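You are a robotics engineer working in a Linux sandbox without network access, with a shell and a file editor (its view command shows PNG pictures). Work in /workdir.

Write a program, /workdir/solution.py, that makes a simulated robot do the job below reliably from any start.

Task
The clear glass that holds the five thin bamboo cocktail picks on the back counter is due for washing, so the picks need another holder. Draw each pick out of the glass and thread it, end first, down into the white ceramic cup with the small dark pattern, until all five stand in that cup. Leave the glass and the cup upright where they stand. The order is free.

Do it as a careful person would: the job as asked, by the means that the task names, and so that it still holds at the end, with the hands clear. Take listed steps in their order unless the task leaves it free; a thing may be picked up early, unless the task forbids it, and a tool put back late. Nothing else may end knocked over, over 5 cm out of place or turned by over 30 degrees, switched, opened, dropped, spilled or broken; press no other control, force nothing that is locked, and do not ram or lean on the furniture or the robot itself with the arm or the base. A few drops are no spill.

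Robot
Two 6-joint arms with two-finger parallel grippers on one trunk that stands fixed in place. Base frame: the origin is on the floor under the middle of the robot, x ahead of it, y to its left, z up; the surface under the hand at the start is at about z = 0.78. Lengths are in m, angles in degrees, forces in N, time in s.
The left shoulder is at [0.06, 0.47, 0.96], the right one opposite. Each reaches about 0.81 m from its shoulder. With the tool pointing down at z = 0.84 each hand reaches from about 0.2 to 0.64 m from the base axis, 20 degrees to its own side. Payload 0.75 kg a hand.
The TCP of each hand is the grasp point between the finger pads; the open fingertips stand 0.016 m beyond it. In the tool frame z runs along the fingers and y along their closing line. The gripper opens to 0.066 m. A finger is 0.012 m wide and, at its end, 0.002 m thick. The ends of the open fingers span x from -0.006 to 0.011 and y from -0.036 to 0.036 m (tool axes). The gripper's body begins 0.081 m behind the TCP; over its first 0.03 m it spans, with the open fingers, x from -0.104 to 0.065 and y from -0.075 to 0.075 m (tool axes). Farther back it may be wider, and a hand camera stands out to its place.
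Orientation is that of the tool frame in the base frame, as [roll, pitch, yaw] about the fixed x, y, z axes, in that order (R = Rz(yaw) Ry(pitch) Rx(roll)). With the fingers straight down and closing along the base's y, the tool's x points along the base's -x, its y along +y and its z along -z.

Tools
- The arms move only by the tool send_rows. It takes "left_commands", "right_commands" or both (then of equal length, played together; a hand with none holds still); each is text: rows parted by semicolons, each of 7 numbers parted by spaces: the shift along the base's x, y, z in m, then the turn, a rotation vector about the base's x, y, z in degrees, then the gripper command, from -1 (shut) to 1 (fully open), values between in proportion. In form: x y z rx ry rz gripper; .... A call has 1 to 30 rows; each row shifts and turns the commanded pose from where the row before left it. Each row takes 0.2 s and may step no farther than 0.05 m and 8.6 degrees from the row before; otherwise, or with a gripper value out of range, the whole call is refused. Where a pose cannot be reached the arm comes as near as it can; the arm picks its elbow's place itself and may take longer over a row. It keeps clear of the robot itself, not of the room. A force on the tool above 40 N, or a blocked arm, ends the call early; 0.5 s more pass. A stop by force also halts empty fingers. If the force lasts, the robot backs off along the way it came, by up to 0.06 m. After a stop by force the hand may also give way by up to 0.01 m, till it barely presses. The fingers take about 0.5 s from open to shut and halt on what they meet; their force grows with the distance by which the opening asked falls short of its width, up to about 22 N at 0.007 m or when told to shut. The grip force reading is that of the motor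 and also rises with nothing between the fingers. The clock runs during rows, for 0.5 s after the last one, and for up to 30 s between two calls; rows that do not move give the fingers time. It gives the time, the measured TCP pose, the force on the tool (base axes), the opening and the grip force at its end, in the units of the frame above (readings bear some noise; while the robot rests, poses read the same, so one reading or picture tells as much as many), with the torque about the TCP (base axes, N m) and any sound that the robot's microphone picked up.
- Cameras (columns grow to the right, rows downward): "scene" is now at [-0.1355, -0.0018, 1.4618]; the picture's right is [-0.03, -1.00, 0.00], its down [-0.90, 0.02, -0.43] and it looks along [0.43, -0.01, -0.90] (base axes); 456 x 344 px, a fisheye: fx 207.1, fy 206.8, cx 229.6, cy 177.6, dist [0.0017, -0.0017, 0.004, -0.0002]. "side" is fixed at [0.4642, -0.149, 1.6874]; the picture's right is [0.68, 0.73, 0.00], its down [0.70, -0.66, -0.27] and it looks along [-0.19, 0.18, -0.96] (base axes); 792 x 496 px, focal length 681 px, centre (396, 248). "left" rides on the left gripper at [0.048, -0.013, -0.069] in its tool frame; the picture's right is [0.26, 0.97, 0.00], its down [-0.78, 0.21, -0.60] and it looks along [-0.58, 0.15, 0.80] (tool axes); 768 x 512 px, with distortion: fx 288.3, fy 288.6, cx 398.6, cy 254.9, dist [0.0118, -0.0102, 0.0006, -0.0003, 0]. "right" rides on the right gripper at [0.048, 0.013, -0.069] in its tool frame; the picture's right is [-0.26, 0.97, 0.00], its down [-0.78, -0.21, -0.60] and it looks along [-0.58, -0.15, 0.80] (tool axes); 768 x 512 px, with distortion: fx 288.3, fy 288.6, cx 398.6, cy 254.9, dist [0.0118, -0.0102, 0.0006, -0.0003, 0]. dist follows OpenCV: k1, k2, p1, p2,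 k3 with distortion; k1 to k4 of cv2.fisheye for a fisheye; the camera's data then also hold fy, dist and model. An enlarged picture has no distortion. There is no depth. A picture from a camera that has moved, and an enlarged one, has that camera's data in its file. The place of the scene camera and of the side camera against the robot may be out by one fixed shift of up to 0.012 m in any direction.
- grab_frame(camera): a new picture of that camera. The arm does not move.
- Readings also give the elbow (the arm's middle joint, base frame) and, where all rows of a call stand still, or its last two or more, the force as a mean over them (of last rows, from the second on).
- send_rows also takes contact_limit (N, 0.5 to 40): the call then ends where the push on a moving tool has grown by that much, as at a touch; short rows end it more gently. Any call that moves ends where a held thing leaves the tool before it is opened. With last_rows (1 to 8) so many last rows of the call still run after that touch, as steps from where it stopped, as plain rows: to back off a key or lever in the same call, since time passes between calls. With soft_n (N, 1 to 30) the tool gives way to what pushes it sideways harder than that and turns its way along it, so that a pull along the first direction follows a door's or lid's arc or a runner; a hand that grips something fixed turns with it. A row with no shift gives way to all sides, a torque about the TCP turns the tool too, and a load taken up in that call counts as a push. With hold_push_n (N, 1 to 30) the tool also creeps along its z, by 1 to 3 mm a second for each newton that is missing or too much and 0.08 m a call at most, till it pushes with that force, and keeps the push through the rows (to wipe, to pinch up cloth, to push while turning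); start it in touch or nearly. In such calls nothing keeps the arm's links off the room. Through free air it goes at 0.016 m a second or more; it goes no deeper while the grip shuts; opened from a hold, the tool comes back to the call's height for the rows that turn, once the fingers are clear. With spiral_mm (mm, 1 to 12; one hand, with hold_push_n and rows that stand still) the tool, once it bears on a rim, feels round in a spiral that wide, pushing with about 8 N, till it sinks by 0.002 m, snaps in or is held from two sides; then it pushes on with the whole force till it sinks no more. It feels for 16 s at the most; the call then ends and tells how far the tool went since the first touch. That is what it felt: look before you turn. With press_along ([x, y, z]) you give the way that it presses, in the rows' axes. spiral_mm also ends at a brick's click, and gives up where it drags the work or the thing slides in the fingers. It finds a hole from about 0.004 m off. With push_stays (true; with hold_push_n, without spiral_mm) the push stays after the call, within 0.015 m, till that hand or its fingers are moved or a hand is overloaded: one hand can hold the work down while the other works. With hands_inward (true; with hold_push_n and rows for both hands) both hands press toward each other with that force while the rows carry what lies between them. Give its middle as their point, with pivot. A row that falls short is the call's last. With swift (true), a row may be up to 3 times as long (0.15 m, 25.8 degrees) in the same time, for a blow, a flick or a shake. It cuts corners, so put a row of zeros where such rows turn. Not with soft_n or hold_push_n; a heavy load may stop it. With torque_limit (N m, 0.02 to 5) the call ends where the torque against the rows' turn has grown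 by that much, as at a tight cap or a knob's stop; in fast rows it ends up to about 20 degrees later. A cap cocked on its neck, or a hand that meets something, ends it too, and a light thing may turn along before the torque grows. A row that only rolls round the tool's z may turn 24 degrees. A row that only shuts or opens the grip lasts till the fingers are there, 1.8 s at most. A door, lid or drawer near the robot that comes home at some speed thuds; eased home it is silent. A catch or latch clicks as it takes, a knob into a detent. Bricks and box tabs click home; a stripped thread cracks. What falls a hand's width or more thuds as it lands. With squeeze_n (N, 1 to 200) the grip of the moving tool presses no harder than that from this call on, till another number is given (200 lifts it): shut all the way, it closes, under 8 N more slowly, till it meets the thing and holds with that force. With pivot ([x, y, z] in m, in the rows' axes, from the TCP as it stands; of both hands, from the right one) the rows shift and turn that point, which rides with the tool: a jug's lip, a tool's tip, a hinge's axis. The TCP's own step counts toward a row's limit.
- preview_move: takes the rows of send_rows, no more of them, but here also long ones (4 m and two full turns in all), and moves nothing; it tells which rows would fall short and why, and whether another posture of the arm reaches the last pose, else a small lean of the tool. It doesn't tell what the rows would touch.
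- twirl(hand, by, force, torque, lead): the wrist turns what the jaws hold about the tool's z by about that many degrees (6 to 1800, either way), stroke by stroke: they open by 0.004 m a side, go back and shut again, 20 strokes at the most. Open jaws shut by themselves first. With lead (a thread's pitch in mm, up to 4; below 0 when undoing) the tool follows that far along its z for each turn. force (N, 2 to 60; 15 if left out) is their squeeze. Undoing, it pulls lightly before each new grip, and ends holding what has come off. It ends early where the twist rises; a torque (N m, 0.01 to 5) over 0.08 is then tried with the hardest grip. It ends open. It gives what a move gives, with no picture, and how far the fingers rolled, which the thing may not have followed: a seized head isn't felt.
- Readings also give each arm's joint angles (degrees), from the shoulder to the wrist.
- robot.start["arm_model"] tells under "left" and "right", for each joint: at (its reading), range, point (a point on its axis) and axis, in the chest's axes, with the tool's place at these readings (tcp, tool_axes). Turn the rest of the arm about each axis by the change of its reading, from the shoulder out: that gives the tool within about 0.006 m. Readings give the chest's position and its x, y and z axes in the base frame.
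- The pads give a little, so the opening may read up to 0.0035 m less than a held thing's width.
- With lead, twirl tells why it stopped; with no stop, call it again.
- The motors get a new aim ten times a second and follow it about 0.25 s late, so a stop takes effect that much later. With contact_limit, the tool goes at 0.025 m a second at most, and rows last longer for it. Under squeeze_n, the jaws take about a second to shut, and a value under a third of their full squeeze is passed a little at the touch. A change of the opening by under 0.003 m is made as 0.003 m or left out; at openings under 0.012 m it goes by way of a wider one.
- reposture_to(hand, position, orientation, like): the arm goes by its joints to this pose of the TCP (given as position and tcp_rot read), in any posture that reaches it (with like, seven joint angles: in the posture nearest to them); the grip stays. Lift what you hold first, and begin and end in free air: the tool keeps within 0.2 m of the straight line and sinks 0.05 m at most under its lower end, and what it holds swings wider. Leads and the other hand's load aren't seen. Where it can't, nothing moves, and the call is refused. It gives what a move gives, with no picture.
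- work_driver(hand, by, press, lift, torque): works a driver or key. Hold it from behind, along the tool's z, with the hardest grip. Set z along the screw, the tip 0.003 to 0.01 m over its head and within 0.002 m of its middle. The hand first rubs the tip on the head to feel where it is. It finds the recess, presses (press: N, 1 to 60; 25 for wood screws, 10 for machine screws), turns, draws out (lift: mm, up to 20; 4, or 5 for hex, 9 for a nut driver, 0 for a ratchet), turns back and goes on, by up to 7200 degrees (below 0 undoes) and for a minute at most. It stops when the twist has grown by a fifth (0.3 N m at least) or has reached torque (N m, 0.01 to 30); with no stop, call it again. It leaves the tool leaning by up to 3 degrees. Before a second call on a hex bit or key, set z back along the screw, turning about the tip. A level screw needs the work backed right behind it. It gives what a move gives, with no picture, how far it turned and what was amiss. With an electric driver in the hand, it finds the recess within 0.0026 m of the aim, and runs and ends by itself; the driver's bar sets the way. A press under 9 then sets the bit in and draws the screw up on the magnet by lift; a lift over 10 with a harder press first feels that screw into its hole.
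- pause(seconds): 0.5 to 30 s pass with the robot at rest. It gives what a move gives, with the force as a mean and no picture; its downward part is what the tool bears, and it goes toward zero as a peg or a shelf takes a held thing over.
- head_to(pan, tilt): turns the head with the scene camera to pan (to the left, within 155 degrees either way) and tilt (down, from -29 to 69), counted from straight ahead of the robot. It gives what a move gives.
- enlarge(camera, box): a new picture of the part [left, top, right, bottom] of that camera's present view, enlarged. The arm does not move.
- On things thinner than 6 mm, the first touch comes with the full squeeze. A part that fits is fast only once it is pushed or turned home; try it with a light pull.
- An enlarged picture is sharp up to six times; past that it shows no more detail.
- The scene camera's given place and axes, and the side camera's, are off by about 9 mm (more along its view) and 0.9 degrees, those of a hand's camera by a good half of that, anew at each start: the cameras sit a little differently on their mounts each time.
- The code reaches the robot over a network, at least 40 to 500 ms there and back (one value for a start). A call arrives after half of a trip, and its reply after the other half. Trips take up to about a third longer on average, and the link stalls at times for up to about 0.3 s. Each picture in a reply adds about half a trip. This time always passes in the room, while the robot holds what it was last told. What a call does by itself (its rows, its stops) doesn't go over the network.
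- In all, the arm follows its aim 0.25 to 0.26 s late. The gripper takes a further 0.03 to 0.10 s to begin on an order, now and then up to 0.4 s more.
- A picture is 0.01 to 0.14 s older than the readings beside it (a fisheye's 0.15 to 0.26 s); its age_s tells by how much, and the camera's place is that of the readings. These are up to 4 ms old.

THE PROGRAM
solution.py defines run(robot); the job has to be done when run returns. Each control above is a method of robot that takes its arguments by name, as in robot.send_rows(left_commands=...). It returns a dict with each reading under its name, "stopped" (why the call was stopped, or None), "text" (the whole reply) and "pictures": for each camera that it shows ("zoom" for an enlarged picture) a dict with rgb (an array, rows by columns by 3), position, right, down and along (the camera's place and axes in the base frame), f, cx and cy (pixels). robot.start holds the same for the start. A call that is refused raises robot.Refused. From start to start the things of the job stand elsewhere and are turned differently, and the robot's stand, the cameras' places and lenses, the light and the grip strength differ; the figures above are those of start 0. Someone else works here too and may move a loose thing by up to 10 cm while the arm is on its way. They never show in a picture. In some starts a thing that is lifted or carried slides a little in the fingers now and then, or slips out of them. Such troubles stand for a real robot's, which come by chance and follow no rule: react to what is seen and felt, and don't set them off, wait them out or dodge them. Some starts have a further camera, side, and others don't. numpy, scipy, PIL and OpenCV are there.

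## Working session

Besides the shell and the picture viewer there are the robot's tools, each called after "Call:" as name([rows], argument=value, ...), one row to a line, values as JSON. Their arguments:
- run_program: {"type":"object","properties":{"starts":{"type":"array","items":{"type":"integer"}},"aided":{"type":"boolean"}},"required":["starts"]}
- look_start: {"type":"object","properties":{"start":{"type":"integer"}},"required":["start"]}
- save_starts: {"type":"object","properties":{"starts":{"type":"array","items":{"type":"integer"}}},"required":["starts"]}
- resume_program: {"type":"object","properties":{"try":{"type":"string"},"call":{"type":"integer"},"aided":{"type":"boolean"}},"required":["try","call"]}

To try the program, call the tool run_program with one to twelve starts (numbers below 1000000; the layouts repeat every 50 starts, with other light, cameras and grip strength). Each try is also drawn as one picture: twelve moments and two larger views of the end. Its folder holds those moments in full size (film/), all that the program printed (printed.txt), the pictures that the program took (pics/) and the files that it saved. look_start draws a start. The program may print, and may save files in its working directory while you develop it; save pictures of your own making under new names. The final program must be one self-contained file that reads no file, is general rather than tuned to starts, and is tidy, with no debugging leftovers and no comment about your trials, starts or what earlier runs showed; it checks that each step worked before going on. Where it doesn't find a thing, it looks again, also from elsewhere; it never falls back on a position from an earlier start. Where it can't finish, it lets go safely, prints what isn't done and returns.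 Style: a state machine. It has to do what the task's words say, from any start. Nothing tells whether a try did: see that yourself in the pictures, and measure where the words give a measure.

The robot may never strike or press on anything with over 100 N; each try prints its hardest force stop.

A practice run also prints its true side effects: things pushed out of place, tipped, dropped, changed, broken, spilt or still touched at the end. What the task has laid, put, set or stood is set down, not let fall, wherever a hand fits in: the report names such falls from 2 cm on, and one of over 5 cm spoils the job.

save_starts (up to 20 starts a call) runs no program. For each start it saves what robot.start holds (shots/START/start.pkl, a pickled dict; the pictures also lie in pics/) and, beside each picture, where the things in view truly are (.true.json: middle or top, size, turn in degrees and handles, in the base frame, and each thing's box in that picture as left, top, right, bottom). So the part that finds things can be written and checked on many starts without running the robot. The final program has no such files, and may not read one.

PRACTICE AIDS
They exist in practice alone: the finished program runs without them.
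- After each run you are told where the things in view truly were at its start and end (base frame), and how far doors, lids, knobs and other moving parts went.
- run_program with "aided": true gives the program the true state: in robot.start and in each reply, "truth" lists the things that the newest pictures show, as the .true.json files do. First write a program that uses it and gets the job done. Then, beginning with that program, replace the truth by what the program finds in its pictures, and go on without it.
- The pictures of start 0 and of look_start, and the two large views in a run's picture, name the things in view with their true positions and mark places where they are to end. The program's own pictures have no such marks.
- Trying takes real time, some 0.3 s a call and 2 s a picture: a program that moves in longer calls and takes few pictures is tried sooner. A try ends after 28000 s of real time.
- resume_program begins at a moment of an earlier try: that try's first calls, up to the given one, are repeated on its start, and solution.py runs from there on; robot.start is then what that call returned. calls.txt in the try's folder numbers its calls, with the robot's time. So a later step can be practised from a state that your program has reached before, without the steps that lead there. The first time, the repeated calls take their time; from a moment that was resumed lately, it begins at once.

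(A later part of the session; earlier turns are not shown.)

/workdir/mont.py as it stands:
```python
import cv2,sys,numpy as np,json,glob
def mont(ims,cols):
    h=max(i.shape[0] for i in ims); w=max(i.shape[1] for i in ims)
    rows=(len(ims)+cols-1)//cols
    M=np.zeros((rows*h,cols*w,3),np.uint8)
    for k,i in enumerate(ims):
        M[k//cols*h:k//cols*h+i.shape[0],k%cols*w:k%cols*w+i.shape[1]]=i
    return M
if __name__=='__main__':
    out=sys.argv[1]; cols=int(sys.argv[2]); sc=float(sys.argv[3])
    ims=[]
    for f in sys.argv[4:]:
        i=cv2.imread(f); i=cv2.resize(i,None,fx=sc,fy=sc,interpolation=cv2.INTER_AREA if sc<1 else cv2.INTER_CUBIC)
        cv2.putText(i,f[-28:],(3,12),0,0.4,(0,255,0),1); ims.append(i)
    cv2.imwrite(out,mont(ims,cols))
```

```bash
cd /workdir && cat src/e_job.py src/z_dev.py snap.py
```

```text
# ---------------------------------------------------------------- the job

class Job:
    """A state machine: each state is a method that gives the next state, or None at the end."""

    HEAD_BOX = [165, 105, 295, 235]
    MIDDLE = np.array([0.41, -0.01, 0.0])       # of the space in front of the robot
    SAFE_Z = 1.04

    def __init__(self, robot):
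        self.robot = robot
        self.arms = [Arm(robot, hand) for hand in ("left", "right")]
        self.arm = self.counter = self.head_camera = self.cup = self.glass = None
        self.views, self.picks = [], []
        self.target = self.grasp = self.held = self.goal = None
        self.rounds = self.doubts = self.tries = 0
        self.trouble = None

    def run(self):
        state = self.set_up
        while state:
            state = state()

    # Helpers

    def head_view(self):
        view = View(self.robot.enlarge(camera="scene", box=self.HEAD_BOX)["pictures"]["zoom"])
        if self.head_camera:
            view.place, view.axes = self.head_camera
        return view

    def hand_picture(self, arm):
        return View(self.robot.grab_frame(camera=arm.hand)["pictures"][arm.hand])

    def locate(self, arm, view):
        """Finds the hand's true pose from its view of the counter; false if the pattern won't fit."""
        for reach in (0.02, 0.06):
            arm.set_camera(view)
            if self.counter.locate(view, reach) > 45:
                arm.learn_from(view)
                return True
        arm.set_camera(view)
        return False

    def hand_view(self, arm):
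        view = self.hand_picture(arm)
        self.locate(arm, view)
        return view

    def lookouts(self, arm):
        """Two poses from which the hand's camera sees both vessels; others after each doubt."""
        things = [thing for thing in (self.cup, self.glass) if thing is not None]
        middle = flat(np.mean(things, 0)) if things else self.MIDDLE
        ahead = arm.heading(middle)
        back, aside = ((0.08, 0.045), (0.04, 0.07), (0.13, 0.03))[self.doubts % 3]
        return [arm.pose_at(middle - back * ahead + side * aside * np.cross(UP, ahead) + self.SAFE_Z * UP, 18, -12 * side)
                for side in (-1, 1)]

    def rise(self, arm):
        """Poses that back the hand out along its fingers and lift it, if it is low."""
        place, axes = arm.pose
        if place[2] > self.SAFE_Z - 0.03:
            return []
        out = place - 0.05 * axes[:, 2]
        above = flat(out) + max(out[2], self.SAFE_Z) * UP
        return [arm.within_reach(out, axes, out), arm.within_reach(above, axes, above)]

    def park(self, arm):
        side = np.sign(arm.shoulder[1])
        arm.move(*self.rise(arm), arm.pose_at(np.array([0.32, 0.36 * side, 1.1]), 12))

    def in_cup(self, pick):
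        return pick.axis[2] > 0.7 and norm(pick.at_height(RIM_Z) - self.cup) < CUP_RADIUS \
            and norm(flat(pick.foot - self.cup)) < CUP_RADIUS + 0.005

    def others(self, pick):
        return [other for other in self.picks if other is not pick]

    def let_go(self):
        self.arm.grip(RELEASE_OPENING)
        self.held = None

    # States

    def set_up(self):
        """Clears the head's view, then finds how the cameras truly sit."""
        self.robot.head_to(pan=0, tilt=50)
        for arm in self.arms:
            arm.opening = 0.066
            self.park(arm)
        head = self.head_view()
        self.counter, self.cup = Counter(head), find_cup(head)
        located = []
        for arm in self.arms:
            views = [View(self.robot.start["pictures"][arm.hand])]
            for pose in self.lookouts(arm):
                arm.move(pose)
                views.append(self.hand_picture(arm))
                arm.camera = find_mount(views, arm.width, *arm.camera)[0], arm.camera[1]
                if self.locate(arm, views[-1]):
                    located.append(views[-1])
            self.park(arm)
        self.counter.level(head, located)
        self.head_camera = head.place, head.axes
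        self.views = located
        return self.recognise

    def survey(self):
        """Looks at the vessels with both hands, the one that has just worked first."""
        self.views = []
        for arm in sorted(self.arms, key=lambda arm: arm is not self.arm):
            arm.opening = RELEASE_OPENING if arm.pose[0][2] < TRAVEL_Z else 0.066
            if self.rise(arm):
                arm.move(*self.rise(arm), step=0.025)
            arm.opening = 0.066
            for pose in self.lookouts(arm):
                arm.move(pose)
                view = self.hand_picture(arm)
                if self.locate(arm, view):
                    self.views.append(view)
            self.park(arm)
        return self.recognise

    def recognise(self):
        """Finds the cup and all picks, and decides what is left to do."""
        self.views.append(self.head_view())
        cup = find_cup(self.views[-1])
        self.cup = self.cup if cup is None else cup
        self.picks = [] if cup is None else find_picks(self.views, cup)
        left = [pick for pick in self.picks if not self.in_cup(pick)]
        if left:
            self.glass = np.median([pick.at_height(RIM_Z) - 0.03 * unit(flat(pick.axis)) for pick in left], 0)
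        self.rounds += 1
        if not left and len(self.picks) == PICKS:
            return self.finish
        if self.rounds > 25 or self.doubts > 4:
            self.trouble = "only %d of the %d picks are seen to stand in the cup" % (len(self.picks) - len(left), PICKS)
            return self.finish
        if not left:
            self.doubts += 1
            return self.survey
        return self.choose

    def choose(self):
        """Chooses the arm and the pick that allow the freest grasp."""
        plans = [(plan_grasp(arm, pick, self.others(pick), self.cup, self.glass), arm, pick)
                 for pick in self.picks if not self.in_cup(pick) for arm in self.arms]
        (cost, *self.grasp), self.arm, self.target = min(plans, key=lambda plan: plan[0][0])
        if cost > 500:
            self.trouble = "a pick is out of reach"
            return self.finish
        return self.approach

    def see_target(self):
        """Refines the picks with a close view; false if the target is not where it was."""
        view = self.hand_view(self.arm)
        far = [v for v in self.views if norm(flat(v.place - view.place)) > 0.09]
        others = self.others(self.target)
        self.target = fit_pick(self.target, others, [view] + far, (0.003, 0.0015))
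        self.picks = others + [self.target]
        speaks_for, speaks_against = support(self.target, view, self.cup)
        return speaks_for > 0.3 and speaks_against < 0.2

    def approach(self):
        """Brings the fingers above the pick, looks, and slides them down on either side of it."""
        arm = self.arm
        place, axes = grasp_pose(self.target, *self.grasp)
        before = place - axes[:, 2] * max(0.04, (TRAVEL_Z + 0.01 - place[2]) / -axes[2, 2])
        above = flat(before) + (self.SAFE_Z - 0.02) * UP
        arm.opening = GRASP_OPENING
        arm.move(arm.within_reach(above, axes, above))
        arm.move((before, axes), step=0.015)
        for _ in range(4):
            if not self.see_target():
                break
            pose = grasp_pose(self.target, *self.grasp)
            miss = difference(pose, arm.pose)[:3] @ axes
            if norm(miss / [0.004, 0.002, 0.005]) < 1:
                return self.close
            if not arm.move(pose, step=0.01):
                break
        else:
            if norm(miss / [0.004, 0.002, 0.005]) < 2.5:
                return self.close
        self.doubts += 1
        return self.survey

    def close(self):
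        """Pinches the pick and draws it out."""
        arm = self.arm
        arm.grip(0.0)
        held = self.target.seen_from(arm.pose)
        self.held = Pick(held.foot * [1, 0, 1], held.axis * [1, 0, 1], [1, 0, 0] if arm.width < 0.005 else [0, 1, 0])
        self.picks = self.others(self.target)
        self.tries = 0
        arm.move(*drawing_path(arm, self.held.carried_by(arm.pose)), step=0.02)
        return self.carry

    def see_held(self):
        """Measures the held pick and the cup anew; false if the fingers are empty."""
        views = [self.hand_view(self.arm), self.head_view()]
        views[1].hidden = self.arm.fingers_in(views[1])
        self.note_cup(views[1])
        pick = find_held(self.held.carried_by(self.arm.pose), self.arm.pose, self.picks, views, self.cup)
        if pick is not None:
            self.held = pick.seen_from(self.arm.pose)
        return pick is not None or self.arm.width > 0.001

    def note_cup(self, head):
        """Follows the cup, with the picks in it; gives how far it has moved."""
        cup = find_cup(head)
        if cup is None:
            return 0.0
        shift = cup - self.cup
        self.picks = [Pick(p.foot + shift, p.axis, p.wide) if self.in_cup(p) else p for p in self.picks]
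        self.cup = cup
        return norm(shift)

    def carry(self):
        """Brings the pick's foot above the cup, until the pictures show it in line with its goal."""
        arm = self.arm
        for _ in range(4):
            self.goal = plan_threading(arm, self.held, self.picks, self.cup, self.glass)
            arm.move(threading_path(arm, self.held, self.goal)[0], step=0.025)
            cup, foot = self.cup, self.held.foot
            if not self.see_held():
                self.let_go()
                return self.survey
            if norm(self.cup - cup) < 0.01 and norm(self.held.foot - foot) < 0.015:
                break
        return self.thread

    def thread(self):
        """Lowers the pick to the cup's bottom and checks that it got there."""
        arm = self.arm
        self.goal = plan_threading(arm, self.held, self.picks, self.cup, self.glass)
        path = threading_path(arm, self.held, self.goal)
        arrived = arm.move(*path, step=0.018)
        self.hand_view(arm)
        self.note_cup(self.head_view())
        pick = self.held.carried_by(arm.pose)
        self.tries += 1
        if (arrived and self.in_cup(pick) and pick.foot[2] < FLOOR_Z + 0.016) or self.tries > 4:
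            self.let_go()
            self.doubts = 0
            return self.survey
        arm.move(*path[::-1], step=0.02)
        return self.carry

    def finish(self):
        if self.trouble:
            print("Not done: %s." % self.trouble)
        else:
            print("All %d picks stand in the cup." % PICKS)


def run(robot):
    Job(robot).run()


# ======================= development wrapper (not part of the solution)
import pickle, traceback, time as _time
TXT = []; REC = []; SNAP = []
np.set_printoptions(precision=1, suppress=True, linewidth=200)
def say(*a): TXT.append(' '.join(str(x) for x in a))
def _pk(p): return 'top%s tilt %.0f az %.0f' % (np.round(p.top * 1000).astype(int), np.degrees(np.arccos(p.axis[2])), np.degrees(np.arctan2(p.axis[1], p.axis[0])))
class Spy:
    def __init__(s, robot): s.r = robot; s.start = robot.start; s.Refused = robot.Refused; s.n = 0; s.t = 0; s.truth = None
    def __getattr__(s, name):
        def call(**kw):
            o = getattr(s.r, name)(**kw); s.n += 1; s.t = o.get('time', s.t); s.last = o
            if o.get('truth'): s.truth = o['truth']
            rec = dict(o); rec['pictures'] = {k: {a: b for a, b in v.items() if a != 'rgb'} for k, v in (o.get('pictures') or {}).items()}
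            REC.append((name, kw, rec))
            if o.get('stopped'): say('  STOPPED', s.n, o['stopped'])
            return o
        return call
def _wrap(cls, name, after):
    f = getattr(cls, name)
    def g(self, *a, **k):
        r = f(self, *a, **k); after(self, r, *a, **k); return r
    g.__name__ = name; setattr(cls, name, g)
def _wrapf(name, after):
    f = globals()[name]
    def g(*a, **k):
        r = f(*a, **k); after(r, *a, **k); return r
    globals()[name] = g
def _mv(s, r, *path, **k):
    d = difference(s.pose, path[-1]); say('   #%d t%.0f' % (s.robot.n, s.robot.t), s.hand, 'move', r, np.round(path[-1][0], 3).tolist(), 'lean %.0f' % np.degrees(np.arccos(-path[-1][1][2, 2])), 'err', d[:3] * 1000, np.degrees(d[3:]), 'sag', np.degrees(s.sag), 'w', s.width)
_wrap(Arm, 'move', _mv)
_wrap(Arm, 'grip', lambda s, r, w: say('   #%d grip' % s.robot.n, w, '->', s.width, s.robot.last[s.hand + '_finger_force']))
_q = []
_wrap(Counter, 'locate', lambda s, r, v, reach: _q.append(round(r)))
def _loc(s, r, arm, view):
    say('   #%d locate' % s.robot.n, arm.hand, r, list(_q), 'off', arm.offset * 1000, 'twist', np.degrees(turn_of(arm.twist))); _q.clear()
_wrap(Job, 'locate', _loc)
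def _pic(s, r, *a): r.call = s.robot.n
_wrap(Job, 'hand_picture', _pic); _wrap(Job, 'head_view', _pic)
def _snap(tag, views, picks, cup, extra=None):
    SNAP.append(dict(tag=tag, views=[(v.call, v.place.copy(), v.axes.copy(), np.packbits(v.hidden)) for v in views], picks=[(p.foot, p.axis, p.wide) for p in picks], cup=cup, extra=extra))
def _rec(s, r):
    _snap('survey', s.views, s.picks, s.cup, s.robot.truth)
    say('  cup', None if s.cup is None else s.cup * 1000, 'glass', None if s.glass is None else s.glass * 1000, 'snap', len(SNAP) - 1)
    for p in s.picks: say('    ', 'CUP ' if s.in_cup(p) else 'out ', _pk(p))
    if s.robot.truth: say('   truth', [(t['name'][:5], np.round(np.array(t['centre']) * 1000).astype(int).tolist(), t.get('tilt')) for t in s.robot.truth if t['name'] in ('bamboo pick', 'water glass', 'patterned cup')])
_wrap(Job, 'recognise', _rec)
def _cho(s, r):
    if s.target is None: return
    pl, ax = grasp_pose(s.target, *s.grasp)
    say('  chose', s.arm.hand, _pk(s.target), 'depth', s.grasp[1], 'inhand %.0f' % np.degrees(np.arccos(-ax[:, 2] @ s.target.axis)), 'misalign %.0f' % np.degrees(np.arccos(abs(ax[:, 1] @ s.target.thin))),
        'yaw %.0f' % np.degrees(np.arccos(ax[:, 1] @ np.cross(UP, s.arm.heading(pl)))), 'clear %.1f' % (1000 * clearance(pl[None], ax[None], obstacles(s.others(s.target), s.cup, s.glass), GRASP_OPENING)[0]))
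_wrap(Job, 'choose', _cho)
def _see(s, r): say('   target', r, _pk(s.target), 'miss', difference(grasp_pose(s.target, *s.grasp), s.arm.pose)[:3] @ s.arm.pose[1] * 1000)
_wrap(Job, 'see_target', _see)
def _sup(r, pick, view, cup): _snap('target', [view], [pick], cup); say('   support', np.array(r) * 100, 'snap', len(SNAP) - 1)
_wrapf('support', _sup)
def _held(r, exp, pose, others, views, cup):
    _snap('held', views, [exp] + ([r] if r else []), cup, (pose, [(p.foot, p.axis, p.wide) for p in others])); say('   held', None if r is None else (r.foot - exp.foot) @ pose[1] * 1000, None if r is None else (r.top - exp.top) @ pose[1] * 1000, 'snap', len(SNAP) - 1)
_wrapf('find_held', _held)
_wrapf('find_mount', lambda r, *a: say('   mount', r[0] * 1000, round(float(r[1]), 2)))
def _thr(r, arm, held, others, cup, glass):
    p = held.carried_by(r); say('   goal', _pk(p), 'foot', (p.foot - cup)[:2] * 1000, 'lean %.0f' % np.degrees(np.arccos(-r[1][2, 2])), 'clear %.1f' % (1000 * clearance(r[0][None], r[1][None], obstacles(others, cup, glass), RELEASE_OPENING)[0]))
_wrapf('plan_threading', _thr)
def _let(s):
    if s.held is not None: p = s.held.carried_by(s.arm.pose); say('   release', _pk(p), 'foot', (p.foot - flat(s.cup)) * 1000)
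    _let0(s)
_let0 = Job.let_go; Job.let_go = _let
def _run(s):
    state = s.set_up; seq = []
    while state:
        t = _time.process_time(); say(state.__name__.upper()); seq.append(state.__name__[:3]); state = state(); say('   cpu %.1f' % (_time.process_time() - t))
    print('t=%.0f' % s.robot.t, 'calls', s.robot.n, ' '.join(seq).replace('cho app clo car thr sur rec', '*'))
Job.run = _run
def run(robot):
    try: Job(Spy(robot)).run()
    except Exception: say(traceback.format_exc()); print(traceback.format_exc()[-600:])
    finally:
        open('log.txt', 'w').write('\n'.join(TXT) + '\n')
        st = dict(robot.start); st['pictures'] = {k: v for k, v in st['pictures'].items() if k in ('left', 'right')}
        pickle.dump(dict(rec=REC, snap=SNAP, start=st), open('log.pkl', 'wb'))
import sys,pickle,glob,json
exec(open('/workdir/clean.py').read())
from mont import mont
np.set_printoptions(precision=1,suppress=True,linewidth=200)
def rundir(r): return sorted(glob.glob('/workdir/runs/*%s'%r))[-1]
def loadrun(r):
    d=rundir(r); L=pickle.load(open(d+'/log.pkl','rb')); L['dir']=d; return L
def picture(L,call):
    name,kw,rec=L['rec'][call-1]; k=list(rec['pictures'])[0]; p=dict(rec['pictures'][k])
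    if 'files' not in L:
        fs=sorted((f for f in glob.glob(L['dir']+'/pics/*.png') if '/000_' not in f),key=lambda f:int(f.split('/')[-1].split('_')[0])); L['files']=dict(zip([i+1 for i,r in enumerate(L['rec']) if r[2]['pictures']],fs))
    f=[L['files'][call]]
    p['rgb']=cv2.imread(f[0])[:,:,::-1].copy(); return p
def views(L,k):
    out=[]
    for call,place,axes,hid in L['snap'][k]['views']:
        p=picture(L,call); v=View(p); v.place,v.axes=place,axes; v.hidden=np.unpackbits(hid)[:v.wood.size].reshape(v.wood.shape)>0; v.pic=p; v.call=call; out.append(v)
    return out
def picks_of(L,k): return [Pick(*p) for p in L['snap'][k]['picks']]
COL=[(0,255,0),(255,100,0),(255,0,255),(255,255,0),(0,0,255),(255,255,255),(0,255,255)]*3
def draw(v,picks,cup=None,size=(380,380),zoom=None,text='',focus=None):
    pic=v.pic; K=np.vstack([np.column_stack([np.diag(v.focal),v.centre]),UP])
    im=(cv2.undistort(pic['rgb'],K,np.array(pic['dist'],float)) if 'dist' in pic else pic['rgb'])[:,:,::-1].copy()
    im[v.hidden]=im[v.hidden]*0.7+np.array([40,0,0])
    pts=np.vstack([p.points(3) for p in picks]+([circle(cup,0.041,8)] if cup is not None else [])) if focus is None else focus
    q=np.clip(v.project(pts),0,[im.shape[1],im.shape[0]]); lo,hi=q.min(0)-15,q.max(0)+15; z=zoom or min(size[0]/(hi[0]-lo[0]),size[1]/(hi[1]-lo[1]),4); c=(lo+hi)/2
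    M=np.array([[z,0,size[0]/2-z*c[0]],[0,z,size[1]/2-z*c[1]]]); im=cv2.warpAffine(im,M,size,flags=cv2.INTER_CUBIC)
    T=lambda X:(np.clip(v.project(X)*z+M[:,2],-4000,4000)*16).astype(np.int32)
    for p,col in zip(picks,COL): cv2.polylines(im,[cv2.convexHull(T(p.corners()))],True,col,1,cv2.LINE_AA,4)
    if cup is not None: cv2.polylines(im,[T(circle(cup,0.0385))],True,(0,0,255),1,cv2.LINE_AA,4)
    cv2.putText(im,text,(3,14),0,0.45,(0,255,0),1); return im
if __name__=='__main__':
    L=loadrun(sys.argv[1]); ims=[]
    for k in map(int,sys.argv[3:]):
        for v in views(L,k): ims.append(draw(v,picks_of(L,k),L['snap'][k]['cup'],(310,310),text='%d %s #%d'%(k,L['snap'][k]['tag'],v.call)))
    cv2.imwrite('/workdir/v/a.png',mont(ims,int(sys.argv[2])))
```

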